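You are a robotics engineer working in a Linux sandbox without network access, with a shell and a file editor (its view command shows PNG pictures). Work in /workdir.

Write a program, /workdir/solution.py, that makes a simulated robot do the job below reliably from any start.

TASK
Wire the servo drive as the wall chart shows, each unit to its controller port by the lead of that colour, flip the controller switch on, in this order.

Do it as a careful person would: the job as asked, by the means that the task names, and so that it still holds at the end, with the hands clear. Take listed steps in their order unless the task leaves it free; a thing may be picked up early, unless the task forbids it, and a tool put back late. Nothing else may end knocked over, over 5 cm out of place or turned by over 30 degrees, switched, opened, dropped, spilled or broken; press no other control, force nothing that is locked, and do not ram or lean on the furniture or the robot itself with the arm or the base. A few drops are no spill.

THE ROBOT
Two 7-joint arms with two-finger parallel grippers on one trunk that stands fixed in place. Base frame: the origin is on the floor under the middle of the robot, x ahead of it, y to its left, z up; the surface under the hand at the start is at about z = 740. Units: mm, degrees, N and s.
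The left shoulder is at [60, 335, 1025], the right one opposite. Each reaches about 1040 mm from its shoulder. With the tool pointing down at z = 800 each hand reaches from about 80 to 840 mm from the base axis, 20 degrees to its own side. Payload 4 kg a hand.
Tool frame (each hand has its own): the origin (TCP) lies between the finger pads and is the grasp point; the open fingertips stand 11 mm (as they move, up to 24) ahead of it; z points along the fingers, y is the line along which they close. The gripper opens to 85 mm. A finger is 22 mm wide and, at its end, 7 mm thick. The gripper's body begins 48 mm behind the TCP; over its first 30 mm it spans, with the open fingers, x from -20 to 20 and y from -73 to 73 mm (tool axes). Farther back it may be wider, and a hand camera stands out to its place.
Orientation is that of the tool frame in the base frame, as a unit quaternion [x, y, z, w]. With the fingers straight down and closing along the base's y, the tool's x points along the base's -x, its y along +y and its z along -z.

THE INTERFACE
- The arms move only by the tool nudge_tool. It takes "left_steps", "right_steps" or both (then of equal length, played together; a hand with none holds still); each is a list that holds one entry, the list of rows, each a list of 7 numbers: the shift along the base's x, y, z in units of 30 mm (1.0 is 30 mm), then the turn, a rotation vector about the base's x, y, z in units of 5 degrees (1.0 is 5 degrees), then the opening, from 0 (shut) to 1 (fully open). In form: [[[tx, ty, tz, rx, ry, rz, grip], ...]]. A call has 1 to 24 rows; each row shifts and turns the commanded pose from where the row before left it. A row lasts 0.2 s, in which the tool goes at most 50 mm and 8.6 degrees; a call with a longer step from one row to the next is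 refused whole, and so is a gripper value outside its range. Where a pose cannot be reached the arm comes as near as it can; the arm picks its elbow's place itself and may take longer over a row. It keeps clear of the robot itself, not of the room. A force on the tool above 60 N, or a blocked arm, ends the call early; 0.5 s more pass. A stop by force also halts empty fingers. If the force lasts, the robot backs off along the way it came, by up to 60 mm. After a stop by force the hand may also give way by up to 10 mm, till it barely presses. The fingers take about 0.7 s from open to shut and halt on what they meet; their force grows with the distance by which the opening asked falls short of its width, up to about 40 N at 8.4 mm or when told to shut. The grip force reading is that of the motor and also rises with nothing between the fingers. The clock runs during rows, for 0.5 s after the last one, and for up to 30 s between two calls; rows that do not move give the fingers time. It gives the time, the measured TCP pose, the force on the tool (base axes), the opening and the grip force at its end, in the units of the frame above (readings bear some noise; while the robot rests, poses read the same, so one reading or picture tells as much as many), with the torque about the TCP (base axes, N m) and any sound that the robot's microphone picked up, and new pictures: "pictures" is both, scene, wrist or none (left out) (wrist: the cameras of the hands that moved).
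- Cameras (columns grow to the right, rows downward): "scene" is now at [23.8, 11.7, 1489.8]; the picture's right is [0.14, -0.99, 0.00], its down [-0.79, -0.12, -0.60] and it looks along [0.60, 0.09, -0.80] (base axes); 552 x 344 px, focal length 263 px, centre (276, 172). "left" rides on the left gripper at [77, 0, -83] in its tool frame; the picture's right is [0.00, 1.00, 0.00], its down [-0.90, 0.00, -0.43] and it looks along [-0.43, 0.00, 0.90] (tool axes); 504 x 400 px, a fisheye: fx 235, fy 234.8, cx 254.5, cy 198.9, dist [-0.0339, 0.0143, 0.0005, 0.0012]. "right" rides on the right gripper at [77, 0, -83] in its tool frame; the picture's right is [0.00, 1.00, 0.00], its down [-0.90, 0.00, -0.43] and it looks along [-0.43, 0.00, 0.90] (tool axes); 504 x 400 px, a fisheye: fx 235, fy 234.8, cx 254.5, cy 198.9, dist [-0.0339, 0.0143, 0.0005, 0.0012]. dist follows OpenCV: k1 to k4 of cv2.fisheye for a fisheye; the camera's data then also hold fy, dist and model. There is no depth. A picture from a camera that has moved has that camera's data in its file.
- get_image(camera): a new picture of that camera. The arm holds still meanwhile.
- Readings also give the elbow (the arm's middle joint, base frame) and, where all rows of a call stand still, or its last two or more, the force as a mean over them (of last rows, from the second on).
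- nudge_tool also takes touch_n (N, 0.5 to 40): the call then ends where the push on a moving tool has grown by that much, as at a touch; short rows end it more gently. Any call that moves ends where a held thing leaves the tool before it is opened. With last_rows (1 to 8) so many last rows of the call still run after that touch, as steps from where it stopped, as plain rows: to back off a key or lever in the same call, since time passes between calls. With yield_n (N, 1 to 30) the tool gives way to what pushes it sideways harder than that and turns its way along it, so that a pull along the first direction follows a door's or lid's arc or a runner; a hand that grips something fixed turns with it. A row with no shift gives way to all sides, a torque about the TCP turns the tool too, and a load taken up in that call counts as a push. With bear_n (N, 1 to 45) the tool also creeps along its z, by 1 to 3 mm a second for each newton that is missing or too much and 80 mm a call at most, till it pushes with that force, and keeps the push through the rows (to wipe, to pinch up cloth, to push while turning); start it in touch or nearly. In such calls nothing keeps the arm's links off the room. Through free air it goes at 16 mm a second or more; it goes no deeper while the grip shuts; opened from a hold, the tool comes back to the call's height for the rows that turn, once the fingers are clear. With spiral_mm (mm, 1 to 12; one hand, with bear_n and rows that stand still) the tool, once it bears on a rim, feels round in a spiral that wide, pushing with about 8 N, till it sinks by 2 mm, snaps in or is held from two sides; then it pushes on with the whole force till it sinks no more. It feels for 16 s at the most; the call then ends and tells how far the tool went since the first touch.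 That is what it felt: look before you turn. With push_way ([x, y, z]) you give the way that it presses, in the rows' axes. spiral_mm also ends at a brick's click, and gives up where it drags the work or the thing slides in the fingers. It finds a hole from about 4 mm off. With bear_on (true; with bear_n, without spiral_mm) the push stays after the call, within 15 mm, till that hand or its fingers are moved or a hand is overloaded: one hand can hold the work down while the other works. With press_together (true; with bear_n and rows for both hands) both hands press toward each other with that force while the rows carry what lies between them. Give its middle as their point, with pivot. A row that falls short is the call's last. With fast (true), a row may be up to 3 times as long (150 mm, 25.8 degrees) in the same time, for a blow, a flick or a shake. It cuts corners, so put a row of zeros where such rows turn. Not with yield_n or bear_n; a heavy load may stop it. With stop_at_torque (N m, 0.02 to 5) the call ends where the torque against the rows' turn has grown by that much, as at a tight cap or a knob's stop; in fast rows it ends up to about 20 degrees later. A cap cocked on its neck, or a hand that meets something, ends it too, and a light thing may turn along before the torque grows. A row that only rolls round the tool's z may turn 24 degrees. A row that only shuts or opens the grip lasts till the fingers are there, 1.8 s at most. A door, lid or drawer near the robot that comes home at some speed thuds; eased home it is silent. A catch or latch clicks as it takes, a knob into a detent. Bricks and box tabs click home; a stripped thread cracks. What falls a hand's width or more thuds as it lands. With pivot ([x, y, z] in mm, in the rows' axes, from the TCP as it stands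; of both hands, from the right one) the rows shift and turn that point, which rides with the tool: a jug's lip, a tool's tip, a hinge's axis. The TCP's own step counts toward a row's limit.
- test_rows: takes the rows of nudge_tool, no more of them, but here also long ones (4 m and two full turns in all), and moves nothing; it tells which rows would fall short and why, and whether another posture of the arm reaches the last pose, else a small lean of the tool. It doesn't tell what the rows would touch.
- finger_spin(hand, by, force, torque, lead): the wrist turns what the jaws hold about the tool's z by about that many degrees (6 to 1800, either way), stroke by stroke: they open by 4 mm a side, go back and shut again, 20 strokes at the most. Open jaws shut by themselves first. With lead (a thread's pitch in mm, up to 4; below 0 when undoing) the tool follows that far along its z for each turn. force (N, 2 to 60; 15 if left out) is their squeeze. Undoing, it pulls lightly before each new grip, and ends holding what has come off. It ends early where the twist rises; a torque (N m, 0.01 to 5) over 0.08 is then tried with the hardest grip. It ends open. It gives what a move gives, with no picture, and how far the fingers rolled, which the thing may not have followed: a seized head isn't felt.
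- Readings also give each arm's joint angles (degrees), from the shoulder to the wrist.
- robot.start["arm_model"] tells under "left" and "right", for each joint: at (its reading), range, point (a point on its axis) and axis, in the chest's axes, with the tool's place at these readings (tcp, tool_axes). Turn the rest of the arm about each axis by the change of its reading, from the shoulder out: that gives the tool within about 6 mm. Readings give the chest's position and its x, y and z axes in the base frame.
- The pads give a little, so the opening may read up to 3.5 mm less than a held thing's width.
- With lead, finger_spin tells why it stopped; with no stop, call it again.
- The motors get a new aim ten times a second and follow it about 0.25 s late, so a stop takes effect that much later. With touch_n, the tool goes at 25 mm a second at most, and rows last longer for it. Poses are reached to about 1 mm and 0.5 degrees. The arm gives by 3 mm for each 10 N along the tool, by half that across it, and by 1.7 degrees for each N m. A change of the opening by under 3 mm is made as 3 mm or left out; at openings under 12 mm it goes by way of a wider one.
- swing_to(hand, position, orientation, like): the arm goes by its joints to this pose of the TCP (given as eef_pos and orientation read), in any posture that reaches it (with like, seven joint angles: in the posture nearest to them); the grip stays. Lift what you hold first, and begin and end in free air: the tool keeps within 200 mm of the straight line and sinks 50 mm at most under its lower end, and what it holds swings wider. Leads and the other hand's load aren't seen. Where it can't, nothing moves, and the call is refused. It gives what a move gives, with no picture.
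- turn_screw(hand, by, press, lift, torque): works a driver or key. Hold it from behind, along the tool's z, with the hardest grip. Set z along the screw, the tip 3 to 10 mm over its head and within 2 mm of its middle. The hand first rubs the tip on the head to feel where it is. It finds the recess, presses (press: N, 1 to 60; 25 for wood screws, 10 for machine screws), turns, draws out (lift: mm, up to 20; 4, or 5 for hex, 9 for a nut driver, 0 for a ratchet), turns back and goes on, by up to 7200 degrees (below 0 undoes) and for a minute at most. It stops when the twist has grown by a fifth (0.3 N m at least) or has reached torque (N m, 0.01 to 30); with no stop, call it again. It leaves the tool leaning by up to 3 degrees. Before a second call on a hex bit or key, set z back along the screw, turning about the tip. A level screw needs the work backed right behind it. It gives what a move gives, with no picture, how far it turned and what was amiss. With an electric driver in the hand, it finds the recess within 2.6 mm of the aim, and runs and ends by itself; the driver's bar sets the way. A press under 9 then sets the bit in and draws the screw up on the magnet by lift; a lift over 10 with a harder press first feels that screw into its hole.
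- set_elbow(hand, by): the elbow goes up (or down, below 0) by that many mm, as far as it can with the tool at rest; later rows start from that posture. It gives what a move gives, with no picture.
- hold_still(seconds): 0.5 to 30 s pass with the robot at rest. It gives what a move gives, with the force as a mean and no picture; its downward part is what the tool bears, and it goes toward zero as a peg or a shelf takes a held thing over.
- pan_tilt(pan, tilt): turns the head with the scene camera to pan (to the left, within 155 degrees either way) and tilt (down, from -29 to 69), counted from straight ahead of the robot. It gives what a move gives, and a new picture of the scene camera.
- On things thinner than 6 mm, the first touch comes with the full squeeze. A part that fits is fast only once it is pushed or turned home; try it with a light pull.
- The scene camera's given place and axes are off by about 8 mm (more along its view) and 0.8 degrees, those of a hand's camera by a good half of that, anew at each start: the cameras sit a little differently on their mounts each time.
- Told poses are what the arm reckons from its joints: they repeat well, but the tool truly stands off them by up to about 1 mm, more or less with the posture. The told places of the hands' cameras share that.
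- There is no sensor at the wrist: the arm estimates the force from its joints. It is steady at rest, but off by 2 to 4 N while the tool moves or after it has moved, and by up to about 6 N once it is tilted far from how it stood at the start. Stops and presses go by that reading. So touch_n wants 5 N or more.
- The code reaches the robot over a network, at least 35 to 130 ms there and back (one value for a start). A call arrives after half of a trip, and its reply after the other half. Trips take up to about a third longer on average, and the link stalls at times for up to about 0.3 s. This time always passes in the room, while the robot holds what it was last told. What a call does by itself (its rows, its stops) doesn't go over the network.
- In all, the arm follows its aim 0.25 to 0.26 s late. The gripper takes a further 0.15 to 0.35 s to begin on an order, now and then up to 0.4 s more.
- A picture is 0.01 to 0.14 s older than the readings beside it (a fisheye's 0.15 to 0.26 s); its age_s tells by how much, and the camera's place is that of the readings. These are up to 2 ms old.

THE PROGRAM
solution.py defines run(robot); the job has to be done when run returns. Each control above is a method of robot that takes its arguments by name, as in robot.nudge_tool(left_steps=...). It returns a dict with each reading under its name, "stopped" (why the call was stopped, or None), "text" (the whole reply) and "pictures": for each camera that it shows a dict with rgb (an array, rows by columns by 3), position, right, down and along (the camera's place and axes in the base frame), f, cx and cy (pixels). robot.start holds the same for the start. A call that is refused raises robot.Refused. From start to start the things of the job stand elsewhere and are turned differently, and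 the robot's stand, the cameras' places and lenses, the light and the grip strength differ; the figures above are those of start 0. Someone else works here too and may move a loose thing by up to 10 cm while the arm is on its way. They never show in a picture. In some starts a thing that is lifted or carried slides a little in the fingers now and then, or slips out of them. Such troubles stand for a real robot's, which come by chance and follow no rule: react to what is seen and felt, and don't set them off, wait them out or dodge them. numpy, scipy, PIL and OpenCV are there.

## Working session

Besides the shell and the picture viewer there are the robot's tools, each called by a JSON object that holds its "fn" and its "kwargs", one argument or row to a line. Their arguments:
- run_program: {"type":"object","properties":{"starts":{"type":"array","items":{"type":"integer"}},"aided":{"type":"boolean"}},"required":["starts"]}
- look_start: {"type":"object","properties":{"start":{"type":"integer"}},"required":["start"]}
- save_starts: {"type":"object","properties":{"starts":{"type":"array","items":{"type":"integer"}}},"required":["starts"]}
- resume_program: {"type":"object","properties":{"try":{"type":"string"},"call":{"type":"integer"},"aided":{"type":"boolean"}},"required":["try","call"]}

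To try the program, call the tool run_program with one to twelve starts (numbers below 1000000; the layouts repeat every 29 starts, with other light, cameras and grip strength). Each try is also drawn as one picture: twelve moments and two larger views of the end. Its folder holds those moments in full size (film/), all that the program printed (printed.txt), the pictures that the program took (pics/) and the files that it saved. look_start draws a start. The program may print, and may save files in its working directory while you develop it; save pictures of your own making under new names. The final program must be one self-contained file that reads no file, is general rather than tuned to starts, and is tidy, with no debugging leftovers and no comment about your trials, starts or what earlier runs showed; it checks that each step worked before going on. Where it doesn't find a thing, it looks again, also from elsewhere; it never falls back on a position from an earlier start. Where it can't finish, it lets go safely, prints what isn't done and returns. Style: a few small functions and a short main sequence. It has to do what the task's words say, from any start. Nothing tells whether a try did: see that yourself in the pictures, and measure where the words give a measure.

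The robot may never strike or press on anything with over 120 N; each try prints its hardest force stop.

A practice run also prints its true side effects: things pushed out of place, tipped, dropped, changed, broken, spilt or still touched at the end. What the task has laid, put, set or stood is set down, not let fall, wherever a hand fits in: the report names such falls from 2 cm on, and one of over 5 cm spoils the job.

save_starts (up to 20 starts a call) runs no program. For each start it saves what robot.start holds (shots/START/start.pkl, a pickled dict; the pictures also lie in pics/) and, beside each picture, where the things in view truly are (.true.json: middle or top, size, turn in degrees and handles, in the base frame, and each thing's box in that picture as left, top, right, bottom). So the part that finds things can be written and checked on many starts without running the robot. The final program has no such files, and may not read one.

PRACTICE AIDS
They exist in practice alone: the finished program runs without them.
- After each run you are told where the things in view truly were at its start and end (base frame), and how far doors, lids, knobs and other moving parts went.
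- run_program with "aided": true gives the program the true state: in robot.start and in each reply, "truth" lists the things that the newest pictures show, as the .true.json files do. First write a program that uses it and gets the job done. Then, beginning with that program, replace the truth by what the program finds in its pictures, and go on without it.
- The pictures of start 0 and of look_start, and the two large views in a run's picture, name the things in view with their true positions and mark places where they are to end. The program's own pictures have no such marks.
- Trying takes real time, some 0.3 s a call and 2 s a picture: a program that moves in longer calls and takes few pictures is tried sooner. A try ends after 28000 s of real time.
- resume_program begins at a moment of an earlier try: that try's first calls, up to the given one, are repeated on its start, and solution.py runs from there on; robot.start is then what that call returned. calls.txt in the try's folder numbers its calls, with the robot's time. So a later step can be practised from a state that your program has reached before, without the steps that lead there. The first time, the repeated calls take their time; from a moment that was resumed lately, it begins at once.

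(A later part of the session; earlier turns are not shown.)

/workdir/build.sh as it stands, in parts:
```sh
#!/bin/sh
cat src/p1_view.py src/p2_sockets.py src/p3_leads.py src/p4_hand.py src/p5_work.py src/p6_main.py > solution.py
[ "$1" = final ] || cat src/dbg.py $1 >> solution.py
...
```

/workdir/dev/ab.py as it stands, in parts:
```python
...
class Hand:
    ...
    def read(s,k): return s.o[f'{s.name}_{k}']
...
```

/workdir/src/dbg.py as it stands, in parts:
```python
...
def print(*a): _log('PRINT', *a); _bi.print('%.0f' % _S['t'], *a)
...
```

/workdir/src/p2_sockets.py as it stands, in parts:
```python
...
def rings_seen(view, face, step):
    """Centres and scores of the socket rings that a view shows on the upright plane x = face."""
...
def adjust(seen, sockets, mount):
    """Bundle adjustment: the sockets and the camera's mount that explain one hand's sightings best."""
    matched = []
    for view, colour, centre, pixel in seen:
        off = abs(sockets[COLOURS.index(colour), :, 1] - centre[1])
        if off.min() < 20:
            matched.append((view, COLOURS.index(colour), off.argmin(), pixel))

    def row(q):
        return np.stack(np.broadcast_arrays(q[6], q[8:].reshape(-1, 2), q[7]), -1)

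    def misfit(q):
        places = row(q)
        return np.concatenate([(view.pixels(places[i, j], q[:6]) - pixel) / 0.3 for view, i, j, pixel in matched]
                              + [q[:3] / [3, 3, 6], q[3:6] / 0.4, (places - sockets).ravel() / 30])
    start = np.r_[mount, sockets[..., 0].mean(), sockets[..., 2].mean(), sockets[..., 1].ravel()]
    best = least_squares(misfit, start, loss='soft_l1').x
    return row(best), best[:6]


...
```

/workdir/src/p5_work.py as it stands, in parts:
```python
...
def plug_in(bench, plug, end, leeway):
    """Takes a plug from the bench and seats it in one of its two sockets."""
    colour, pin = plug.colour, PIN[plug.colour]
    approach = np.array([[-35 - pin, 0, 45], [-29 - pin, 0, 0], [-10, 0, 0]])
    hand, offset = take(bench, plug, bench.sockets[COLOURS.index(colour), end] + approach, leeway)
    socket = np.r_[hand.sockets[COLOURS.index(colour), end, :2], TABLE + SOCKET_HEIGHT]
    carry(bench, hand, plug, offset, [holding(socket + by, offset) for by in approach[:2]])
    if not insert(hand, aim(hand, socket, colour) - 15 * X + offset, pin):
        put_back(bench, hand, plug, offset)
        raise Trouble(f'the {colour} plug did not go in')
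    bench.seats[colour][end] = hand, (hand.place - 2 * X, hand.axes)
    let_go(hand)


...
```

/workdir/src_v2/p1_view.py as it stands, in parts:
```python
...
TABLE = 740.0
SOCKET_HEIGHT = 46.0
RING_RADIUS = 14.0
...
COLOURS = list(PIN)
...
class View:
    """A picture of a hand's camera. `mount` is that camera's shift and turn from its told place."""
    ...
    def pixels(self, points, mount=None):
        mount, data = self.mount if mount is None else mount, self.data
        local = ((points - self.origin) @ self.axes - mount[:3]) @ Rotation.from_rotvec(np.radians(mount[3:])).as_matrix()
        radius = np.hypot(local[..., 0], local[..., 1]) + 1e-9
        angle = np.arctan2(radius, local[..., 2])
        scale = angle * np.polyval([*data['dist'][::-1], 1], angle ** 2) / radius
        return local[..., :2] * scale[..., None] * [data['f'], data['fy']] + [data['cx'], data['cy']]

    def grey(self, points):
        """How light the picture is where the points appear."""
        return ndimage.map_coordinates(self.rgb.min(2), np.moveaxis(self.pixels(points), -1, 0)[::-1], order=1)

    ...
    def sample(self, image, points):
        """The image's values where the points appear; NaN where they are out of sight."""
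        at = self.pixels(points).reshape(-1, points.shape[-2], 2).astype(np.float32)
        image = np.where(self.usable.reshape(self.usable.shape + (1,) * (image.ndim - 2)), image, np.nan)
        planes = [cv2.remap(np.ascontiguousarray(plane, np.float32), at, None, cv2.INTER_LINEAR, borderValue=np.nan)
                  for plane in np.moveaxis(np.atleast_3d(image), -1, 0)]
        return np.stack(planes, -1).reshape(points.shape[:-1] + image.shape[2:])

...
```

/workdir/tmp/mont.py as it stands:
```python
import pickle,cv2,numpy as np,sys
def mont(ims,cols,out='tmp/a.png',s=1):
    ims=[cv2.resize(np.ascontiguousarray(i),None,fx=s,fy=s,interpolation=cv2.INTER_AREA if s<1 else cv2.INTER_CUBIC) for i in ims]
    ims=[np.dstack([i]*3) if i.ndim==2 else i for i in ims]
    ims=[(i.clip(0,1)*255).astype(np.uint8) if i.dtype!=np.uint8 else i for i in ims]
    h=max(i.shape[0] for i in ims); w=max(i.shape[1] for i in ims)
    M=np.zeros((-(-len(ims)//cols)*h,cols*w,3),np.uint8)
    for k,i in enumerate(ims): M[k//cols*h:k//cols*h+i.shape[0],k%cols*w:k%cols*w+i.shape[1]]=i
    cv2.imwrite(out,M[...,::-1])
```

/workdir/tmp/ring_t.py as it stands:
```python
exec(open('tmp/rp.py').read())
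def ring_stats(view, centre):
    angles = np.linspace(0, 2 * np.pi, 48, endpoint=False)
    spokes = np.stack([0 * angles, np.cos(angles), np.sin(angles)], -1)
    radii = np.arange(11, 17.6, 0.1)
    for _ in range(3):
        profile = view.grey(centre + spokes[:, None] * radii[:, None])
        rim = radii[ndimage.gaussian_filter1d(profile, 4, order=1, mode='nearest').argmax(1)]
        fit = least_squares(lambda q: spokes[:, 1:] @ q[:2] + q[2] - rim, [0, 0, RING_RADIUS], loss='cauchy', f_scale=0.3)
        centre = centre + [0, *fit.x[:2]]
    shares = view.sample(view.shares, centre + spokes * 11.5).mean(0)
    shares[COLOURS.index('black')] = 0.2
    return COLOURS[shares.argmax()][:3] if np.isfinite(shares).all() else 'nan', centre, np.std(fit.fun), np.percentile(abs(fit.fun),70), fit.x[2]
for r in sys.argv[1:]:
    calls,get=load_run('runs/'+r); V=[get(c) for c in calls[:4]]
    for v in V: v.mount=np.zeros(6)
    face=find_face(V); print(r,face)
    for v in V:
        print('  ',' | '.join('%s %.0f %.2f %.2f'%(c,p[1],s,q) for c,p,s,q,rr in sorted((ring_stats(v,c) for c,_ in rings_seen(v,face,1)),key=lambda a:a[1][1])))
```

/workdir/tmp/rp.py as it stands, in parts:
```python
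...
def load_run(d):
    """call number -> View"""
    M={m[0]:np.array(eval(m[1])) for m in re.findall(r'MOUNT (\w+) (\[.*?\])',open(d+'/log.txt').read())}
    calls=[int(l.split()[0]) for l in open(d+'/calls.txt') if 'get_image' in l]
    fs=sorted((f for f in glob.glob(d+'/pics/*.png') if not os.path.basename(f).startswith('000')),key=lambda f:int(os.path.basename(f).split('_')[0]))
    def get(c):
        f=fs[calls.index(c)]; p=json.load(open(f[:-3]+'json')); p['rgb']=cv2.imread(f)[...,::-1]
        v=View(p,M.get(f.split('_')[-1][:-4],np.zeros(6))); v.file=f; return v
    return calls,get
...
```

```bash
cd /workdir && cat > tmp/adj_t.py <<'E'
exec(open('tmp/rp.py').read())
import pickle
def ring_stats(view, centre):
    angles = np.linspace(0, 2 * np.pi, 48, endpoint=False)
    spokes = np.stack([0 * angles, np.cos(angles), np.sin(angles)], -1)
    radii = np.arange(11, 17.6, 0.1)
    for _ in range(3):
        profile = view.grey(centre + spokes[:, None] * radii[:, None])
        rim = radii[ndimage.gaussian_filter1d(profile, 4, order=1, mode='nearest').argmax(1)]
        fit = least_squares(lambda q: spokes[:, 1:] @ q[:2] + q[2] - rim, [0, 0, RING_RADIUS], loss='cauchy', f_scale=0.3)
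        centre = centre + [0, *fit.x[:2]]
    shares = view.sample(view.shares, centre + spokes * 11.5).mean(0)
    shares[COLOURS.index('black')] = 0.2
    if np.isfinite(shares).all(): return COLOURS[shares.argmax()], centre, view.pixels(centre), np.std(fit.fun), np.linalg.norm(centre-view.origin)
REL=np.array([[-230,20],[-312,-20],[-124,60],[140,260],[100,395.]])
out=[]
for r in sorted(glob.glob('runs/014_*')+glob.glob('runs/017_*')):
    L=open(r+'/log.txt').read()
    m=re.findall(r' *(\d+) .*MOUNT (\w+) (\[.*?\]) SOCKETS \[(.*?)\] \[(.*?)\]',L)
    if not m: continue
    calls,get=load_run(r); n=int(m[0][0])
    for _,h,mo,fz,ys in m:
        face=min((583,633,683),key=lambda f:abs(f-float(fz.split()[0]))); ys=np.array(ys.split(),float).reshape(5,2)
        sw=min((-140,-90,-40,10,60),key=lambda s:abs(s-ys[:2,1].mean()))
        V=[v for v in (get(c) for c in calls if c<=n) if v.file.endswith(h+'.png')]
        S=[(v,*s) for v in V for c,_ in rings_seen(v,face,1) if (s:=ring_stats(v,c))]
        for v in V: v.rgb=v.shares=v.usable=None
        out.append((r,h,face,sw,S))
pickle.dump([(r,h,f,s,[(dict(data={k:x for k,x in v.data.items() if k!='rgb'},origin=v.origin,axes=v.axes),*rest) for v,*rest in S]) for r,h,f,s,S in out],open('tmp/sight.pkl','wb'))
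E
python3 tmp/adj_t.py; cat > tmp/adj_u.py <<'E'
exec(open('tmp/rp.py').read())
REL=np.array([[-230,20],[-312,-20],[-124,60],[140,260],[100,395.]])
D=pickle.load(open('tmp/sight.pkl','rb'))
def mk(d):
    v=View.__new__(View); v.__dict__.update(d); v.mount=np.zeros(6); return v
def adj(S,sock,pz,sig,known):
    M=[]
    for v,c,ce,px,sd,di in S:
        off=abs(sock[COLOURS.index(c),:,1]-ce[1])
        if off.min()<20 and sig(sd,di)<9: M.append((mk(v),COLOURS.index(c),off.argmin(),px,sig(sd,di)))
    row=lambda q:np.stack(np.broadcast_arrays(q[6],q[8:].reshape(-1,2),q[7]),-1)
    def mis(q):
        P=row(q); return np.concatenate([(v.pixels(P[i,j],q[:6])-px)/s for v,i,j,px,s in M]+[q[:3]/[3,3,pz],q[3:6]/0.4,(P-sock).ravel()/30,[(q[7]-786)/known]])
    b=least_squares(mis,np.r_[np.zeros(6),sock[0,0,0],786,sock[...,1].ravel()],loss='soft_l1').x
    return row(b),b[:6]
for name,pz,sig,known in [('old',3,lambda s,d:.3 if s<.6 else 99,99),('new',6,lambda s,d:.3 if s<.35+.002*d else 99,99),('old+pz',6,lambda s,d:.3 if s<.6 else 99,99),('new+z',6,lambda s,d:.3 if s<.35+.002*d else 99,.3),('old+z',6,lambda s,d:.3 if s<.6 else 99,.3),('near+z',6,lambda s,d:(.3 if d<260 else .9) if s<.35+.002*d else 99,.3)]:
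    R=[]
    for r,h,face,sw,S in D:
        T=np.stack(np.broadcast_arrays(float(face),REL+sw,786.),-1)
        P,m=adj(S,T,pz,sig,known); own=(T[...,1]>-100) if h=='left' else (T[...,1]<100)
        R.append((P[0,0,0]-face,P[0,0,2]-786,abs(P-T)[...,1][own].max(),m[2]))
    R=np.array(R); print(name,'\n dx',R[:,0],'\n dz',R[:,1],'\n dy',R[:,2],'\n mz',R[:,3],' rms',np.sqrt((R**2).mean(0)).round(2).tolist())
print([(r[-12:],h[0]) for r,h,*_ in D])
E
python3 tmp/adj_u.py
```

```text
old 
 dx [-0.9  0.1 -1.1 -1.  -1.3 -0.9  1.5  3.6 -1.5 -0.3  0.8 -2.9  0.3 -1.9  0.4  4.1] 
 dz [-1.3 -0.4  1.3  0.2 -0.9  0.3  1.1 -1.6 -1.  -3.2 -0.8 -0.7 -0.9 -0.1  0.5 -0.9] 
 dy [0.8 2.3 0.7 1.9 1.8 1.9 0.5 1.1 0.9 1.1 1.  3.6 2.1 2.7 0.9 1.8] 
 mz [  4.1   1.   -1.4  -0.9 -10.1 -15.7   8.   -6.5   1.7   1.5   3.5   1.3  -9.7 -15.2  -1.4 -11.3]  rms [1.82, 1.18, 1.77, 7.71]
new 
 dx [-0.8  0.5 -1.  -0.9 -1.4 -1.   1.6  3.1 -1.6 -0.1  0.3 -3.1  0.1 -1.8  0.3  3.9] 
 dz [-1.3 -2.1  1.5  0.2 -0.9  0.2  0.9 -0.3 -1.4 -4.1 -1.8 -0.9 -0.8  0.3  0.5 -0.7] 
 dy [0.9 2.5 0.5 1.9 2.  2.  0.8 1.1 1.3 1.1 0.7 3.6 2.3 2.5 0.9 1.6] 
 mz [  4.1   2.5  -1.7  -1.  -10.3 -15.6   8.1  -7.6   1.8   2.3   4.5   1.5 -10.  -15.8  -1.6 -11.5]  rms [1.74, 1.47, 1.81, 7.97]
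old+pz 
 dx [-0.9  0.3 -1.1 -1.  -1.3 -0.9  1.4  2.9 -1.4 -0.1  0.8 -2.9  0.4 -1.8  0.4  4.1] 
 dz [-1.4 -1.2  1.4  0.2 -0.8  0.4  0.9  0.5 -1.1 -3.9 -0.9 -0.8 -0.7  0.   0.5 -0.7] 
 dy [0.8 2.3 0.7 1.9 1.8 1.9 0.5 1.1 0.9 1.2 0.9 3.6 2.2 2.6 0.9 1.8] 
 mz [  4.3   1.8  -1.5  -1.  -10.3 -15.9   8.2  -8.4   1.8   2.1   3.7   1.3  -9.9 -15.5  -1.5 -11.5]  rms [1.73, 1.29, 1.78, 7.96]
new+z 
 dx [-0.5 -0.2 -1.6 -1.  -1.2 -1.1  1.1  3.  -1.2 -1.5  1.  -3.   0.4 -1.9  0.3  3.9] 
 dz [-0.3 -0.   0.2  0.  -0.2  0.   0.1 -0.  -0.3 -0.1 -0.4 -0.2 -0.1  0.   0.1 -0.2] 
 dy [0.8 2.5 0.6 1.9 2.2 2.  0.7 1.1 1.3 1.1 1.1 3.4 2.5 2.6 1.  1.5] 
 mz [  3.1   0.8  -0.5  -0.8 -11.  -15.5   8.8  -7.9   0.7  -1.3   3.1   0.7 -10.6 -15.5  -1.2 -12.1]  rms [1.75, 0.17, 1.83, 8.0]
old+z 
 dx [-0.8  0.  -1.4 -1.  -1.3 -0.9  0.9  3.1 -1.6 -1.3  1.  -2.9  0.5 -1.8  0.4  4.1] 
 dz [-0.1 -0.   0.1  0.  -0.1  0.   0.1  0.  -0.1 -0.  -0.1 -0.1 -0.1  0.   0.1 -0.1] 
 dy [0.9 2.3 0.9 1.9 1.9 2.  0.5 1.1 0.9 1.1 1.3 3.5 2.4 2.6 1.  1.7] 
 mz [  3.1   0.7  -0.4  -0.8 -10.9 -15.5   8.9  -7.9   0.9  -1.3   2.9   0.6 -10.5 -15.4  -1.1 -12.1]  rms [1.78, 0.07, 1.8, 7.98]
near+z 
 dx [-1.2  0.1 -1.  -0.6 -1.  -0.7 -0.   2.9 -1.2 -1.3  0.3 -2.5  0.7 -1.4  0.4  3.9] 
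 dz [-0.  -0.   0.   0.  -0.  -0.   0.   0.  -0.  -0.  -0.1 -0.  -0.  -0.   0.  -0. ] 
 dy [1.3 2.4 1.  1.9 2.2 1.9 0.6 1.5 1.3 1.2 1.  3.6 2.5 2.6 1.  1.8] 
 mz [  2.7   0.7  -0.2  -0.9 -10.9 -15.6   8.9  -7.8   0.6  -1.2   2.8   0.5 -10.6 -15.6  -1.  -12.1]  rms [1.59, 0.03, 1.89, 8.01]
[('014_start100', 'l'), ('014_start100', 'r'), ('014_start101', 'l'), ('014_start101', 'r'), ('014_start102', 'l'), ('014_start102', 'r'), ('014_start103', 'l'), ('014_start103', 'r'), ('014_start104', 'l'), ('014_start104', 'r'), ('017_start100', 'l'), ('017_start100', 'r'), ('017_start102', 'l'), ('017_start102', 'r'), ('017_start105', 'l'), ('017_start105', 'r')]
```

```bash
cd /workdir && python3 - <<'E'
def sub(f,a,b,n=1):
    s=open(f).read(); assert s.count(a)==n,(f,a,s.count(a)); open(f,'w').write(s.replace(a,b))
sub('src/p2_sockets.py',"""            matched.append((view, COLOURS.index(colour), off.argmin(), pixel))""","""            doubt = 0.3 if np.linalg.norm(centre - view.origin) < 260 else 0.9
            matched.append((view, (COLOURS.index(colour), off.argmin()), pixel, doubt))""")
sub('src/p2_sockets.py',"q[6], q[8:].reshape(-1, 2), q[7])","q[6], q[7:].reshape(-1, 2), TABLE + SOCKET_HEIGHT)")
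sub('src/p2_sockets.py',"[(view.pixels(places[i, j], q[:6]) - pixel) / 0.3 for view, i, j, pixel in matched]","[(view.pixels(places[at], q[:6]) - pixel) / doubt for view, at, pixel, doubt in matched]")
sub('src/p2_sockets.py',"sockets[..., 0].mean(), sockets[..., 2].mean(), ","sockets[..., 0].mean(), ")
sub('src/p5_work.py',"socket = np.r_[hand.sockets[COLOURS.index(colour), end, :2], TABLE + SOCKET_HEIGHT]","socket = hand.sockets[COLOURS.index(colour), end]")
E
./build.sh && python3 tmp/mock.py 2>&1 | tail -5
```

```text
973 solution.py
  File "<string>", line 619, in <genexpr>
  File "<string>", line 473, in use
  File "<string>", line 442, in park
  File "<string>", line 379, in <lambda>
KeyError: 'right_joint angles'
```

```bash
cd /workdir && cat tmp/mock.py | head -60
```

```text
# dry run of the control flow: a kinematic stand-in robot, pictures replayed from run 012
exec(open('tmp/rp.py').read())
calls,get=load_run('runs/012_start43')
class R:
    class Refused(Exception): pass
    def __init__(s):
        s.st={h+k:v for h in('left','right') for k,v in(('_eef_pos',[420,0,1000]),('_orientation',Rotation.from_matrix(tool()).as_quat()),('_wrist_force',[0,0,0]),('_finger_gap',85))}
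        s.st.update(text='heard: snap',stopped=None); s.start=dict(s.st)
    def nudge_tool(s,**k):
        for h in('left','right'):
            for r in k.get(h+'_steps',[[]])[0]:
                assert np.linalg.norm(r[:3])*30<=50 and np.linalg.norm(r[3:6])*5<=8.6 and 0<=r[6]<=1,r
                s.st[h+'_eef_pos']=np.add(s.st[h+'_eef_pos'],np.multiply(r[:3],30)); s.st[h+'_orientation']=(Rotation.from_rotvec(np.multiply(r[3:6],5),degrees=True)*Rotation.from_quat(s.st[h+'_orientation'])).as_quat(); s.st[h+'_finger_gap']=max(r[6]*85,15)
        return dict(s.st)
    def test_rows(s,**k): return {'text':'every row'}
    def get_image(s,camera): return {'pictures':{camera:get(calls[0]).data}}
b=Bench(R())
ys=np.array([-321.9,-71.5,-402.3,-112.,-216.5,-31.5,48.7,169.2,8.4,304.5]).reshape(5,2)
b.sockets=np.stack([0*ys+684,ys,0*ys+786],-1)
for h in b.hands: h.sockets=b.sockets
S=survey_of(calls,get,88,124,684)
def sv(s): s.scan=S; return S
Bench.survey=sv; Bench.inspect=lambda s,h,p:S
for c in COLOURS[:0:-1]: print(c,put_aside(b,c,0))
for c in COLOURS[:2]:
    for a in range(2): print(c,wire(b,c,a))
p=b.loose_plugs('blue'); print([side_of(b,q) for q in p]); fish(b,'blue',S.follow(p[0])); put_back(b,b.hands[0],p[0],GRASP)
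check_seats(b); turn_knob(b,np.array([716,-90,856.]),3)
try: switch_on(b)
except Trouble as t: print(t)
```

```bash
cd /workdir && sed -i "s/('_finger_gap',85))}/('_finger_gap',85),('_joint angles',Hand.POSTURE))}/" tmp/mock.py && python3 tmp/mock.py 2>&1 | tail -12
```

```text
yellow True
black None
blue True
red None
green None
green None
red None
red None
[0, 1]
the switch was not found
```

{"fn": "run_program", "kwargs": {
  "starts": [106,107,108,109,110,111,112,113,114,115,129,133]
}}

```text
start 106: the program ran to its end; ended at 1914 s after 1624 calls; force stops 0; side effects: none; picture: runs/018_start106/film.png
truly, at the start (base frame, mm): black lead middle [453.0, -55.0, 743.0]; black plug middle [594.0, -75.0, 748.0], turned -118.0 degrees; black plug middle [541.0, -170.0, 748.0], turned -121.0 degrees; yellow lead middle [475.0, 223.0, 743.0]; yellow plug middle [593.0, 304.0, 748.0], turned -78.0 degrees; yellow plug middle [616.0, 197.0, 748.0], turned -78.0 degrees; blue lead middle [403.0, 68.0, 743.0]; blue plug middle [521.0, 132.0, 747.0], turned -84.0 degrees; blue plug middle [534.0, 26.0, 747.0], turned -91.0 degrees; green lead middle [416.0, -288.0, 743.0]; green plug middle [547.0, -257.0, 747.0], turned -101.0 degrees; green plug middle [526.0, -365.0, 747.0], turned -101.0 degrees; red lead middle [511.0, -67.0, 744.0]; red plug middle [634.0, -18.0, 747.0], turned -98.0 degrees; red plug middle [631.0, -130.0, 747.0], turned -93.0 degrees; controller switch middle [715.0, -40.0, 848.0], turned to 0.0 degrees (shut 0.0, open 90.0)
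truly, at the end (base frame, mm): black lead middle [538.0, 91.0, 752.0]; black plug middle [677.0, 220.0, 786.0], turned -90.0 degrees; black plug middle [584.0, -110.0, 748.0], turned -146.0 degrees; yellow lead middle [572.0, 208.0, 761.0]; yellow plug middle [677.0, 355.0, 786.0], turned -90.0 degrees; yellow plug middle [677.0, 60.0, 786.0], turned -90.0 degrees; blue lead middle [554.0, -58.0, 762.0]; blue plug middle [668.0, 20.0, 785.0], turned -90.0 degrees; blue plug middle [668.0, -165.0, 786.0], turned -90.0 degrees; green lead middle [562.0, -142.0, 758.0]; green plug middle [667.0, -20.0, 786.0], turned -90.0 degrees; green plug middle [667.0, -270.0, 785.0], turned -90.0 degrees; red lead middle [605.0, -178.0, 773.0]; red plug middle [667.0, -352.0, 785.0], turned -90.0 degrees; red plug middle [667.0, -60.0, 786.0], turned 37.0 degrees; controller switch middle [715.0, -40.0, 848.0], turned to 0.0 degrees (shut 0.0, open 90.0)
truly, parts that move: controller switch turns from 0 (shut) to 90 (open) degrees: 0 at the start, 0 to 0 on the way, 0 at the end
902 the black plug was held back or lost on the way
942 the black plug is not where it was seen
977 the black plug has no room round it
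1036 the black plug is not where it was seen
1074 the black plug is not where it was seen
1185 the black plug is not where it was seen
1524 the black plug is not where it was seen
1562 the black plug is not where it was seen
1600 the black plug is not where it was seen
1639 the black plug is not where it was seen
1679 the black plug is not where it was seen
1719 the black plug is not where it was seen
1758 the black plug is not where it was seen
1912 Not done: not all leads could be wired. Leads not wired: black. The switch is not on.

start 107: the program ran to its end; ended at 94 s after 46 calls; force stops 0; side effects: none; picture: runs/018_start107/film.png
truly, at the start (base frame, mm): black lead middle [382.0, -99.0, 743.0]; black plug middle [518.0, -51.0, 748.0], turned -95.0 degrees; black plug middle [511.0, -161.0, 748.0], turned -94.0 degrees; yellow lead middle [320.0, 301.0, 742.0]; yellow plug middle [458.0, 338.0, 748.0], turned -98.0 degrees; yellow plug middle [444.0, 229.0, 748.0], turned -98.0 degrees; blue lead middle [431.0, 159.0, 744.0]; blue plug middle [567.0, 192.0, 747.0], turned -105.0 degrees; blue plug middle [538.0, 86.0, 747.0], turned -105.0 degrees; green lead middle [343.0, -113.0, 744.0]; green plug middle [477.0, -112.0, 747.0], turned -110.0 degrees; green plug middle [433.0, -211.0, 747.0], turned -115.0 degrees; red lead middle [424.0, 79.0, 743.0]; red plug middle [550.0, 127.0, 747.0], turned -94.0 degrees; red plug middle [543.0, 17.0, 747.0], turned -94.0 degrees; controller switch middle [665.0, 10.0, 848.0], turned to 0.0 degrees (shut 0.0, open 90.0)
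truly, at the end (base frame, mm): black lead middle [382.0, -99.0, 743.0]; black plug middle [518.0, -51.0, 748.0], turned -95.0 degrees; black plug middle [511.0, -161.0, 748.0], turned -94.0 degrees; yellow lead middle [320.0, 301.0, 742.0]; yellow plug middle [458.0, 338.0, 748.0], turned -98.0 degrees; yellow plug middle [444.0, 229.0, 748.0], turned -98.0 degrees; blue lead middle [431.0, 159.0, 744.0]; blue plug middle [567.0, 192.0, 747.0], turned -105.0 degrees; blue plug middle [538.0, 86.0, 747.0], turned -105.0 degrees; green lead middle [343.0, -113.0, 744.0]; green plug middle [477.0, -112.0, 747.0], turned -110.0 degrees; green plug middle [433.0, -211.0, 747.0], turned -115.0 degrees; red lead middle [424.0, 79.0, 743.0]; red plug middle [550.0, 127.0, 747.0], turned -94.0 degrees; red plug middle [543.0, 17.0, 747.0], turned -94.0 degrees; controller switch middle [665.0, 10.0, 848.0], turned to 0.0 degrees (shut 0.0, open 90.0)
truly, parts that move: controller switch turns from 0 (shut) to 90 (open) degrees: 0 at the start, 0 to 0 on the way, 0 at the end
81 Not done: the ten sockets were not found. Leads not wired: green, red, blue, black, yellow. The switch is not on.

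start 108: the program ran to its end; ended at 1323 s after 1043 calls; force stops 0; side effects: none; picture: runs/018_start108/film.png
truly, at the start (base frame, mm): black lead middle [476.0, -163.0, 743.0]; black plug middle [592.0, -80.0, 748.0], turned -77.0 degrees; black plug middle [617.0, -187.0, 748.0], turned -77.0 degrees; yellow lead middle [473.0, 352.0, 743.0]; yellow plug middle [593.0, 431.0, 748.0], turned -79.0 degrees; yellow plug middle [614.0, 323.0, 748.0], turned -79.0 degrees; blue lead middle [416.0, 200.0, 744.0]; blue plug middle [552.0, 210.0, 747.0], turned -110.0 degrees; blue plug middle [515.0, 106.0, 747.0], turned -109.0 degrees; green lead middle [415.0, -269.0, 744.0]; green plug middle [547.0, -241.0, 748.0], turned -99.0 degrees; green plug middle [522.0, -348.0, 747.0], turned -104.0 degrees; red lead middle [492.0, 97.0, 743.0]; red plug middle [625.0, 75.0, 747.0], turned -124.0 degrees; red plug middle [564.0, -17.0, 747.0], turned -124.0 degrees; controller switch middle [715.0, -40.0, 848.0], turned to 0.0 degrees (shut 0.0, open 90.0)
truly, at the end (base frame, mm): black lead middle [549.0, 153.0, 760.0]; black plug middle [677.0, 220.0, 786.0], turned -90.0 degrees; black plug middle [677.0, 100.0, 786.0], turned -90.0 degrees; yellow lead middle [569.0, 207.0, 767.0]; yellow plug middle [677.0, 355.0, 786.0], turned -90.0 degrees; yellow plug middle [677.0, 60.0, 786.0], turned -90.0 degrees; blue lead middle [552.0, -72.0, 761.0]; blue plug middle [668.0, 20.0, 786.0], turned -90.0 degrees; blue plug middle [668.0, -165.0, 786.0], turned -90.0 degrees; green lead middle [566.0, -158.0, 764.0]; green plug middle [667.0, -20.0, 786.0], turned -90.0 degrees; green plug middle [667.0, -270.0, 786.0], turned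 -90.0 degrees; red lead middle [572.0, -200.0, 760.0]; red plug middle [667.0, -60.0, 786.0], turned -90.0 degrees; red plug middle [667.0, -352.0, 786.0], turned -90.0 degrees; controller switch middle [715.0, -40.0, 848.0], turned to 89.6 degrees (shut 0.0, open 90.0)
truly, parts that move: controller switch turns from 0 (shut) to 90 (open) degrees: 0 at the start, 0 to 89.6 on the way, 89.6 at the end
731 the blue plug did not go in

start 109: the program ran to its end; ended at 1980 s after 1637 calls; force stops 0; side effects: none; picture: runs/018_start109/film.png
truly, at the start (base frame, mm): black lead middle [437.0, -227.0, 743.0]; black plug middle [560.0, -152.0, 748.0], turned -81.0 degrees; black plug middle [577.0, -261.0, 748.0], turned -81.0 degrees; yellow lead middle [483.0, 226.0, 743.0]; yellow plug middle [611.0, 293.0, 748.0], turned -85.0 degrees; yellow plug middle [620.0, 183.0, 748.0], turned -85.0 degrees; blue lead middle [355.0, 55.0, 740.0]; blue plug middle [481.0, 105.0, 747.0], turned -93.0 degrees; blue plug middle [476.0, -5.0, 748.0], turned -92.0 degrees; green lead middle [455.0, -386.0, 743.0]; green plug middle [564.0, -308.0, 747.0], turned -79.0 degrees; green plug middle [586.0, -416.0, 747.0], turned -79.0 degrees; red lead middle [495.0, 8.0, 743.0]; red plug middle [614.0, 69.0, 747.0], turned -87.0 degrees; red plug middle [620.0, -40.0, 747.0], turned -87.0 degrees; controller switch middle [715.0, -90.0, 848.0], turned to 0.0 degrees (shut 0.0, open 90.0)
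truly, at the end (base frame, mm): black lead middle [563.0, 68.0, 790.0]; black plug middle [677.0, 170.0, 786.0], turned -91.0 degrees; black plug middle [623.0, -22.0, 749.0], turned -156.0 degrees; yellow lead middle [571.0, 159.0, 762.0]; yellow plug middle [677.0, 305.0, 786.0], turned -90.0 degrees; yellow plug middle [677.0, 10.0, 786.0], turned -90.0 degrees; blue lead middle [568.0, -83.0, 761.0]; blue plug middle [668.0, -30.0, 786.0], turned -90.0 degrees; blue plug middle [668.0, -215.0, 785.0], turned -90.0 degrees; green lead middle [562.0, -201.0, 759.0]; green plug middle [667.0, -70.0, 786.0], turned -90.0 degrees; green plug middle [667.0, -320.0, 785.0], turned -90.0 degrees; red lead middle [572.0, -247.0, 763.0]; red plug middle [667.0, -110.0, 786.0], turned -90.0 degrees; red plug middle [667.0, -402.0, 786.0], turned -90.0 degrees; controller switch middle [715.0, -90.0, 848.0], turned to 0.0 degrees (shut 0.0, open 90.0)
truly, parts that move: controller switch turns from 0 (shut) to 90 (open) degrees: 0 at the start, 0 to 0 on the way, 0 at the end
649 the blue plug has no room round it
707 the blue plug has no room round it
919 the black plug has no room round it
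979 the black plug has no room round it
1198 the black plug did not go in
1627 the black cord cannot be taken
1657 the black cord cannot be taken
1689 the black cord cannot be taken
1721 the black cord cannot be taken
1753 the black cord cannot be taken
1784 the black cord cannot be taken
1816 the black cord cannot be taken
1978 Not done: not all leads could be wired. Leads not wired: black. The switch is not on.

start 110: the program ran to its end; ended at 1723 s after 1390 calls; force stops 0; side effects: none; picture: runs/018_start110/film.png
truly, at the start (base frame, mm): black lead middle [434.0, -20.0, 744.0]; black plug middle [571.0, 21.0, 748.0], turned -95.0 degrees; black plug middle [560.0, -88.0, 748.0], turned -96.0 degrees; yellow lead middle [385.0, 433.0, 743.0]; yellow plug middle [511.0, 502.0, 748.0], turned -84.0 degrees; yellow plug middle [523.0, 393.0, 748.0], turned -84.0 degrees; blue lead middle [501.0, 201.0, 743.0]; blue plug middle [570.0, 318.0, 747.0], turned -54.0 degrees; blue plug middle [634.0, 229.0, 747.0], turned -54.0 degrees; green lead middle [358.0, -109.0, 742.0]; green plug middle [470.0, -36.0, 747.0], turned -84.0 degrees; green plug middle [487.0, -146.0, 747.0], turned -80.0 degrees; red lead middle [482.0, -3.0, 743.0]; red plug middle [581.0, 74.0, 747.0], turned -84.0 degrees; red plug middle [622.0, -37.0, 747.0], turned -82.0 degrees; controller switch middle [715.0, 60.0, 848.0], turned to 0.0 degrees (shut 0.0, open 90.0)
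truly, at the end (base frame, mm): black lead middle [563.0, 304.0, 761.0]; black plug middle [677.0, 320.0, 786.0], turned -90.0 degrees; black plug middle [677.0, 200.0, 786.0], turned -90.0 degrees; yellow lead middle [569.0, 308.0, 767.0]; yellow plug middle [677.0, 455.0, 786.0], turned -90.0 degrees; yellow plug middle [677.0, 160.0, 786.0], turned -90.0 degrees; blue lead middle [576.0, 13.0, 767.0]; blue plug middle [668.0, -65.0, 786.0], turned -90.0 degrees; blue plug middle [668.0, 120.0, 785.0], turned -90.0 degrees; green lead middle [602.0, -14.0, 778.0]; green plug middle [666.0, 80.0, 785.0], turned -92.0 degrees; green plug middle [667.0, -170.0, 785.0], turned -90.0 degrees; red lead middle [571.0, -107.0, 760.0]; red plug middle [666.0, 40.0, 785.0], turned -114.0 degrees; red plug middle [667.0, -252.0, 785.0], turned -90.0 degrees; controller switch middle [715.0, 60.0, 848.0], turned to 89.8 degrees (shut 0.0, open 90.0)
truly, parts that move: controller switch turns from 0 (shut) to 90 (open) degrees: 0 at the start, 0 to 89.8 on the way, 89.8 at the end
805 the blue plug has no room round it
863 the blue plug has no room round it
921 the blue plug has no room round it
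1053 the blue plug has no room round it
1334 the yellow plug has no room round it

start 111: the program ran to its end; ended at 1309 s after 981 calls; force stops 0; side effects: none; picture: runs/018_start111/film.png
truly, at the start (base frame, mm): black lead middle [383.0, -53.0, 743.0]; black plug middle [518.0, -2.0, 748.0], turned -91.0 degrees; black plug middle [514.0, -112.0, 748.0], turned -98.0 degrees; yellow lead middle [341.0, 497.0, 743.0]; yellow plug middle [484.0, 512.0, 748.0], turned -107.0 degrees; yellow plug middle [452.0, 407.0, 748.0], turned -107.0 degrees; blue lead middle [260.0, 113.0, 741.0]; blue plug middle [363.0, 204.0, 747.0], turned -73.0 degrees; blue plug middle [392.0, 97.0, 747.0], turned -71.0 degrees; green lead middle [326.0, -175.0, 743.0]; green plug middle [458.0, -163.0, 747.0], turned -105.0 degrees; green plug middle [430.0, -255.0, 747.0], turned -111.0 degrees; red lead middle [369.0, 97.0, 743.0]; red plug middle [487.0, 160.0, 747.0], turned -86.0 degrees; red plug middle [495.0, 50.0, 747.0], turned -86.0 degrees; controller switch middle [615.0, 60.0, 848.0], turned to 0.0 degrees (shut 0.0, open 90.0)
truly, at the end (base frame, mm): black lead middle [449.0, 251.0, 759.0]; black plug middle [577.0, 320.0, 786.0], turned -90.0 degrees; black plug middle [577.0, 200.0, 786.0], turned -90.0 degrees; yellow lead middle [470.0, 308.0, 766.0]; yellow plug middle [577.0, 455.0, 786.0], turned -90.0 degrees; yellow plug middle [577.0, 160.0, 786.0], turned -90.0 degrees; blue lead middle [452.0, 26.0, 761.0]; blue plug middle [568.0, 120.0, 786.0], turned -90.0 degrees; blue plug middle [568.0, -65.0, 786.0], turned -90.0 degrees; green lead middle [461.0, -45.0, 761.0]; green plug middle [567.0, 80.0, 786.0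], turned -90.0 degrees; green plug middle [567.0, -170.0, 786.0], turned -90.0 degrees; red lead middle [471.0, -100.0, 772.0]; red plug middle [567.0, -252.0, 785.0], turned -90.0 degrees; red plug middle [567.0, 40.0, 786.0], turned 90.0 degrees; controller switch middle [615.0, 60.0, 848.0], turned to 90.0 degrees (shut 0.0, open 90.0)
truly, parts that move: controller switch turns from 0 (shut) to 90 (open) degrees: 0 at the start, 0 to 90 on the way, 90 at the end
448 the red plug has no room round it

start 112: the program ran to its end; ended at 1878 s after 1545 calls; force stops 0; side effects: none; picture: runs/018_start112/film.png
truly, at the start (base frame, mm): black lead middle [383.0, -231.0, 744.0]; black plug middle [520.0, -195.0, 748.0], turned -95.0 degrees; black plug middle [509.0, -308.0, 748.0], turned -101.0 degrees; yellow lead middle [367.0, 97.0, 743.0]; yellow plug middle [462.0, 183.0, 748.0], turned -80.0 degrees; yellow plug middle [528.0, 76.0, 748.0], turned -79.0 degrees; blue lead middle [383.0, 91.0, 744.0]; blue plug middle [515.0, 129.0, 747.0], turned -97.0 degrees; blue plug middle [496.0, 20.0, 747.0], turned -98.0 degrees; green lead middle [281.0, -314.0, 743.0]; green plug middle [415.0, -326.0, 747.0], turned -117.0 degrees; green plug middle [360.0, -421.0, 747.0], turned -123.0 degrees; red lead middle [384.0, -225.0, 745.0]; red plug middle [493.0, -143.0, 747.0], turned -84.0 degrees; red plug middle [513.0, -256.0, 747.0], turned -76.0 degrees; controller switch middle [615.0, -140.0, 848.0], turned to 0.0 degrees (shut 0.0, open 90.0)
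truly, at the end (base frame, mm): black lead middle [530.0, 73.0, 766.0]; black plug middle [577.0, 120.0, 786.0], turned 90.0 degrees; black plug middle [577.0, 0.0, 786.0], turned 90.0 degrees; yellow lead middle [481.0, 91.0, 760.0]; yellow plug middle [577.0, 255.0, 786.0], turned -90.0 degrees; yellow plug middle [577.0, -40.0, 786.0], turned -90.0 degrees; blue lead middle [471.0, -131.0, 763.0]; blue plug middle [568.0, -80.0, 786.0], turned -91.0 degrees; blue plug middle [568.0, -265.0, 786.0], turned -90.0 degrees; green lead middle [461.0, -246.0, 759.0]; green plug middle [567.0, -120.0, 786.0], turned -90.0 degrees; green plug middle [567.0, -370.0, 785.0], turned -90.0 degrees; red lead middle [469.0, -306.0, 764.0]; red plug middle [567.0, -160.0, 785.0], turned -90.0 degrees; red plug middle [567.0, -452.0, 786.0], turned -90.0 degrees; controller switch middle [615.0, -140.0, 848.0], turned to 89.8 degrees (shut 0.0, open 90.0)
truly, parts that move: controller switch turns from 0 (shut) to 90 (open) degrees: 0 at the start, 0 to 90 on the way, 89.8 at the end
339 the black plug is not where it was seen
377 the black plug is not where it was seen
414 the black plug is not where it was seen
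617 the fingers did not close on the red plug alone
691 the fingers did not close on the red plug alone
764 the fingers did not close on the red plug alone
778 the fingers met something on their way down
919 the red plug did not go in
1337 the black plug has no room round it
1548 the yellow plug has no room round it

start 113: the program ran to its end; ended at 1298 s after 1026 calls; force stops 0; side effects: none; picture: runs/018_start113/film.png
truly, at the start (base frame, mm): black lead middle [373.0, -108.0, 745.0]; black plug middle [517.0, -78.0, 748.0], turned -102.0 degrees; black plug middle [488.0, -191.0, 748.0], turned -99.0 degrees; yellow lead middle [434.0, 375.0, 743.0]; yellow plug middle [571.0, 416.0, 748.0], turned -96.0 degrees; yellow plug middle [560.0, 306.0, 748.0], turned -96.0 degrees; blue lead middle [382.0, 214.0, 743.0]; blue plug middle [517.0, 227.0, 747.0], turned -109.0 degrees; blue plug middle [482.0, 123.0, 747.0], turned -109.0 degrees; green lead middle [458.0, -177.0, 743.0]; green plug middle [582.0, -126.0, 747.0], turned -92.0 degrees; green plug middle [579.0, -236.0, 747.0], turned -92.0 degrees; red lead middle [419.0, -9.0, 743.0]; red plug middle [524.0, 75.0, 747.0], turned -75.0 degrees; red plug middle [551.0, -32.0, 747.0], turned -75.0 degrees; controller switch middle [665.0, -40.0, 848.0], turned to 0.0 degrees (shut 0.0, open 90.0)
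truly, at the end (base frame, mm): black lead middle [500.0, 148.0, 759.0]; black plug middle [627.0, 220.0, 786.0], turned -90.0 degrees; black plug middle [627.0, 100.0, 786.0], turned -90.0 degrees; yellow lead middle [520.0, 208.0, 766.0]; yellow plug middle [627.0, 355.0, 786.0], turned -90.0 degrees; yellow plug middle [627.0, 60.0, 786.0], turned -90.0 degrees; blue lead middle [501.0, -73.0, 761.0]; blue plug middle [618.0, 20.0, 785.0], turned -90.0 degrees; blue plug middle [618.0, -165.0, 785.0], turned -90.0 degrees; green lead middle [516.0, -162.0, 762.0]; green plug middle [617.0, -20.0, 786.0], turned -90.0 degrees; green plug middle [617.0, -270.0, 785.0], turned -90.0 degrees; red lead middle [522.0, -200.0, 760.0]; red plug middle [617.0, -60.0, 785.0], turned -90.0 degrees; red plug middle [617.0, -352.0, 785.0], turned -90.0 degrees; controller switch middle [665.0, -40.0, 848.0], turned to 89.9 degrees (shut 0.0, open 90.0)
truly, parts that move: controller switch turns from 0 (shut) to 90 (open) degrees: 0 at the start, 0 to 89.9 on the way, 89.9 at the end
211 the black plug has no room round it

start 114: the program ran to its end; ended at 1347 s after 1089 calls; force stops 0; side effects: none; picture: runs/018_start114/film.png
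truly, at the start (base frame, mm): black lead middle [374.0, -151.0, 743.0]; black plug middle [486.0, -62.0, 748.0], turned -74.0 degrees; black plug middle [517.0, -167.0, 748.0], turned -74.0 degrees; yellow lead middle [309.0, 324.0, 743.0]; yellow plug middle [414.0, 423.0, 748.0], turned -69.0 degrees; yellow plug middle [453.0, 320.0, 748.0], turned -69.0 degrees; blue lead middle [320.0, 149.0, 743.0]; blue plug middle [446.0, 198.0, 747.0], turned -93.0 degrees; blue plug middle [441.0, 88.0, 747.0], turned -93.0 degrees; green lead middle [393.0, -326.0, 743.0]; green plug middle [484.0, -227.0, 747.0], turned -67.0 degrees; green plug middle [527.0, -329.0, 747.0], turned -67.0 degrees; red lead middle [401.0, 100.0, 744.0]; red plug middle [517.0, 168.0, 747.0], turned -84.0 degrees; red plug middle [529.0, 59.0, 747.0], turned -84.0 degrees; controller switch middle [615.0, 10.0, 848.0], turned to 0.0 degrees (shut 0.0, open 90.0)
truly, at the end (base frame, mm): black lead middle [449.0, 203.0, 760.0]; black plug middle [577.0, 270.0, 786.0], turned -90.0 degrees; black plug middle [577.0, 150.0, 786.0], turned -90.0 degrees; yellow lead middle [471.0, 258.0, 762.0]; yellow plug middle [577.0, 405.0, 786.0], turned -90.0 degrees; yellow plug middle [577.0, 110.0, 786.0], turned -90.0 degrees; blue lead middle [452.0, -23.0, 762.0]; blue plug middle [568.0, 70.0, 786.0], turned -90.0 degrees; blue plug middle [568.0, -115.0, 786.0], turned -90.0 degrees; green lead middle [461.0, -95.0, 760.0]; green plug middle [567.0, 30.0, 786.0], turned -90.0 degrees; green plug middle [567.0, -220.0, 786.0], turned -90.0 degrees; red lead middle [469.0, -157.0, 764.0]; red plug middle [566.0, -10.0, 786.0], turned -91.0 degrees; red plug middle [567.0, -302.0, 786.0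], turned -90.0 degrees; controller switch middle [615.0, 10.0, 848.0], turned to 89.6 degrees (shut 0.0, open 90.0)
truly, parts that move: controller switch turns from 0 (shut) to 90 (open) degrees: 0 at the start, 0 to 89.6 on the way, 89.6 at the end
509 the fingers met something on their way down
724 the fingers did not close on the black plug alone
781 the black plug has no room round it

start 115: the program ran to its end; ended at 1380 s after 1069 calls; force stops 0; side effects: none; picture: runs/018_start115/film.png
truly, at the start (base frame, mm): black lead middle [495.0, -173.0, 743.0]; black plug middle [626.0, -118.0, 748.0], turned -89.0 degrees; black plug middle [628.0, -228.0, 748.0], turned -90.0 degrees; yellow lead middle [422.0, 259.0, 745.0]; yellow plug middle [550.0, 329.0, 748.0], turned -85.0 degrees; yellow plug middle [557.0, 217.0, 748.0], turned -82.0 degrees; blue lead middle [409.0, 164.0, 744.0]; blue plug middle [543.0, 151.0, 747.0], turned -115.0 degrees; blue plug middle [492.0, 56.0, 748.0], turned -120.0 degrees; green lead middle [497.0, -301.0, 743.0]; green plug middle [631.0, -308.0, 747.0], turned -118.0 degrees; green plug middle [580.0, -405.0, 747.0], turned -118.0 degrees; red lead middle [485.0, 52.0, 743.0]; red plug middle [618.0, 33.0, 747.0], turned -122.0 degrees; red plug middle [559.0, -60.0, 747.0], turned -122.0 degrees; controller switch middle [715.0, -90.0, 848.0], turned to 0.0 degrees (shut 0.0, open 90.0)
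truly, at the end (base frame, mm): black lead middle [549.0, 101.0, 759.0]; black plug middle [677.0, 170.0, 786.0], turned -90.0 degrees; black plug middle [677.0, 50.0, 786.0], turned -90.0 degrees; yellow lead middle [569.0, 158.0, 767.0]; yellow plug middle [677.0, 305.0, 786.0], turned -90.0 degrees; yellow plug middle [677.0, 10.0, 786.0], turned -90.0 degrees; blue lead middle [552.0, -121.0, 761.0]; blue plug middle [668.0, -30.0, 786.0], turned -90.0 degrees; blue plug middle [668.0, -215.0, 786.0], turned -90.0 degrees; green lead middle [566.0, -208.0, 763.0]; green plug middle [667.0, -70.0, 786.0], turned -90.0 degrees; green plug middle [667.0, -320.0, 785.0], turned -90.0 degrees; red lead middle [572.0, -250.0, 760.0]; red plug middle [667.0, -110.0, 786.0], turned -90.0 degrees; red plug middle [667.0, -402.0, 785.0], turned -90.0 degrees; controller switch middle [715.0, -90.0, 848.0], turned to 90.0 degrees (shut 0.0, open 90.0)
truly, parts that move: controller switch turns from 0 (shut) to 90 (open) degrees: 0 at the start, 0 to 90 on the way, 90 at the end
285 the green plug has no room round it

start 129: the program ran to its end; ended at 1675 s after 1388 calls; force stops 0; side effects: none; picture: runs/018_start129/film.png
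truly, at the start (base frame, mm): black lead middle [439.0, -193.0, 743.0]; black plug middle [573.0, -146.0, 748.0], turned -92.0 degrees; black plug middle [570.0, -256.0, 748.0], turned -100.0 degrees; yellow lead middle [387.0, 305.0, 743.0]; yellow plug middle [526.0, 344.0, 748.0], turned -97.0 degrees; yellow plug middle [512.0, 235.0, 748.0], turned -97.0 degrees; blue lead middle [401.0, 173.0, 743.0]; blue plug middle [535.0, 187.0, 747.0], turned -107.0 degrees; blue plug middle [503.0, 82.0, 747.0], turned -106.0 degrees; green lead middle [447.0, -202.0, 744.0]; green plug middle [589.0, -183.0, 747.0], turned -97.0 degrees; green plug middle [539.0, -288.0, 747.0], turned -106.0 degrees; red lead middle [448.0, 67.0, 744.0]; red plug middle [575.0, 111.0, 747.0], turned -95.0 degrees; red plug middle [565.0, 1.0, 747.0], turned -95.0 degrees; controller switch middle [665.0, -90.0, 848.0], turned to 0.0 degrees (shut 0.0, open 90.0)
truly, at the end (base frame, mm): black lead middle [561.0, 28.0, 780.0]; black plug middle [627.0, 170.0, 786.0], turned -90.0 degrees; black plug middle [627.0, 50.0, 786.0], turned -90.0 degrees; yellow lead middle [522.0, 158.0, 759.0]; yellow plug middle [627.0, 305.0, 786.0], turned -90.0 degrees; yellow plug middle [627.0, 10.0, 786.0], turned -90.0 degrees; blue lead middle [534.0, -76.0, 778.0]; blue plug middle [618.0, -30.0, 786.0], turned -91.0 degrees; blue plug middle [618.0, -215.0, 786.0], turned -91.0 degrees; green lead middle [514.0, -184.0, 761.0]; green plug middle [617.0, -70.0, 786.0], turned -91.0 degrees; green plug middle [617.0, -320.0, 786.0], turned -90.0 degrees; red lead middle [556.0, -216.0, 781.0]; red plug middle [616.0, -110.0, 785.0], turned -94.0 degrees; red plug middle [616.0, -401.0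, 786.0], turned -92.0 degrees; controller switch middle [665.0, -90.0, 848.0], turned to 90.0 degrees (shut 0.0, open 90.0)
truly, parts that move: controller switch turns from 0 (shut) to 90 (open) degrees: 0 at the start, 0 to 90 on the way, 90 at the end
138 the black plug is not where it was seen
186 the black plug is not where it was seen
226 the black plug is not where it was seen
274 the black plug is not where it was seen
749 the black lead was not found
782 the black lead was not found
814 the black lead was not found
847 the black lead was not found
880 the black lead was not found
913 the black lead was not found
945 the black lead was not found
1293 the black lead was not found

start 133: the program ran to its end; ended at 1912 s after 1577 calls; force stops 0; side effects: none; picture: runs/018_start133/film.png
truly, at the start (base frame, mm): black lead middle [414.0, -134.0, 743.0]; black plug middle [546.0, -78.0, 748.0], turned -94.0 degrees; black plug middle [546.0, -189.0, 748.0], turned -91.0 degrees; yellow lead middle [428.0, 406.0, 743.0]; yellow plug middle [569.0, 435.0, 748.0], turned -101.0 degrees; yellow plug middle [548.0, 327.0, 748.0], turned -101.0 degrees; blue lead middle [406.0, 117.0, 744.0]; blue plug middle [473.0, 234.0, 747.0], turned -53.0 degrees; blue plug middle [539.0, 146.0, 747.0], turned -55.0 degrees; green lead middle [291.0, -223.0, 738.0]; green plug middle [403.0, -150.0, 748.0], turned -80.0 degrees; green plug middle [420.0, -258.0, 747.0], turned -81.0 degrees; red lead middle [403.0, -12.0, 745.0]; red plug middle [537.0, -30.0, 747.0], turned -123.0 degrees; red plug middle [475.0, -125.0, 747.0], turned -119.0 degrees; controller switch middle [665.0, -40.0, 848.0], turned to 0.0 degrees (shut 0.0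, open 90.0)
truly, at the end (base frame, mm): black lead middle [505.0, 136.0, 760.0]; black plug middle [627.0, 220.0, 786.0], turned -90.0 degrees; black plug middle [627.0, 100.0, 786.0], turned -90.0 degrees; yellow lead middle [520.0, 208.0, 766.0]; yellow plug middle [627.0, 355.0, 786.0], turned -90.0 degrees; yellow plug middle [627.0, 60.0, 786.0], turned -90.0 degrees; blue lead middle [538.0, -31.0, 792.0]; blue plug middle [618.0, 20.0, 786.0], turned -90.0 degrees; blue plug middle [618.0, -165.0, 786.0], turned -90.0 degrees; green lead middle [514.0, -158.0, 760.0]; green plug middle [616.0, -20.0, 785.0], turned -89.0 degrees; green plug middle [617.0, -270.0, 785.0], turned -90.0 degrees; red lead middle [570.0, -175.0, 781.0]; red plug middle [617.0, -352.0, 786.0], turned -90.0 degrees; red plug middle [617.0, -60.0, 786.0], turned -89.0 degrees; controller switch middle [665.0, -40.0, 848.0], turned to 89.7 degrees (shut 0.0, open 90.0)
truly, parts that move: controller switch turns from 0 (shut) to 90 (open) degrees: 0 at the start, 0 to 90 on the way, 89.7 at the end
208 the green plug has no room round it
461 the fingers did not close on the red plug alone
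656 the red plug did not go in
694 the red plug is not where it was seen
731 the red plug is not where it was seen
768 the red plug is not where it was seen
805 the red plug is not where it was seen
```

```bash
cd /workdir && ls runs | grep 018 | tr '\n' ' ' && wc -l solution.py && python3 tmp/ring_t.py 018_start107 && python3 - <<'E'
exec(open('tmp/rp.py').read())
calls,get=load_run('runs/018_start107')
print(calls)
mont([get(c).rgb[:260].astype(np.uint8) for c in calls[:4]],2)
E
```

```text
018_start106 018_start107 018_start108 018_start109 018_start110 018_start111 018_start112 018_start113 018_start114 018_start115 018_start129 018_start133 973 solution.py
018_start107 632.0
   yel 116 0.54 0.59 | bla 155 0.46 0.52 | bla 273 0.40 0.34
   bla -290 1.03 1.11 | blu -108 0.50 0.52 | red -5 0.56 0.55 | gre 34 0.44 0.40 | blu 73 0.35 0.30 | yel 113 0.48 0.44 | bla 152 0.31 0.27 | bla 271 0.54 0.53
   red -304 0.31 0.30 | gre -222 0.39 0.41 | blu -117 0.44 0.41 | red -13 0.53 0.41
   red -303 0.47 0.58 | gre -221 0.38 0.35 | blu -116 0.34 0.27 | red -12 0.36 0.40 | gre 28 0.41 0.37 | blu 68 0.47 0.43 | yel 108 0.60 0.54 | bla 148 0.58 0.52
[5, 8, 12, 15, 19, 22, 27, 30, 35, 38, 42, 45]
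```

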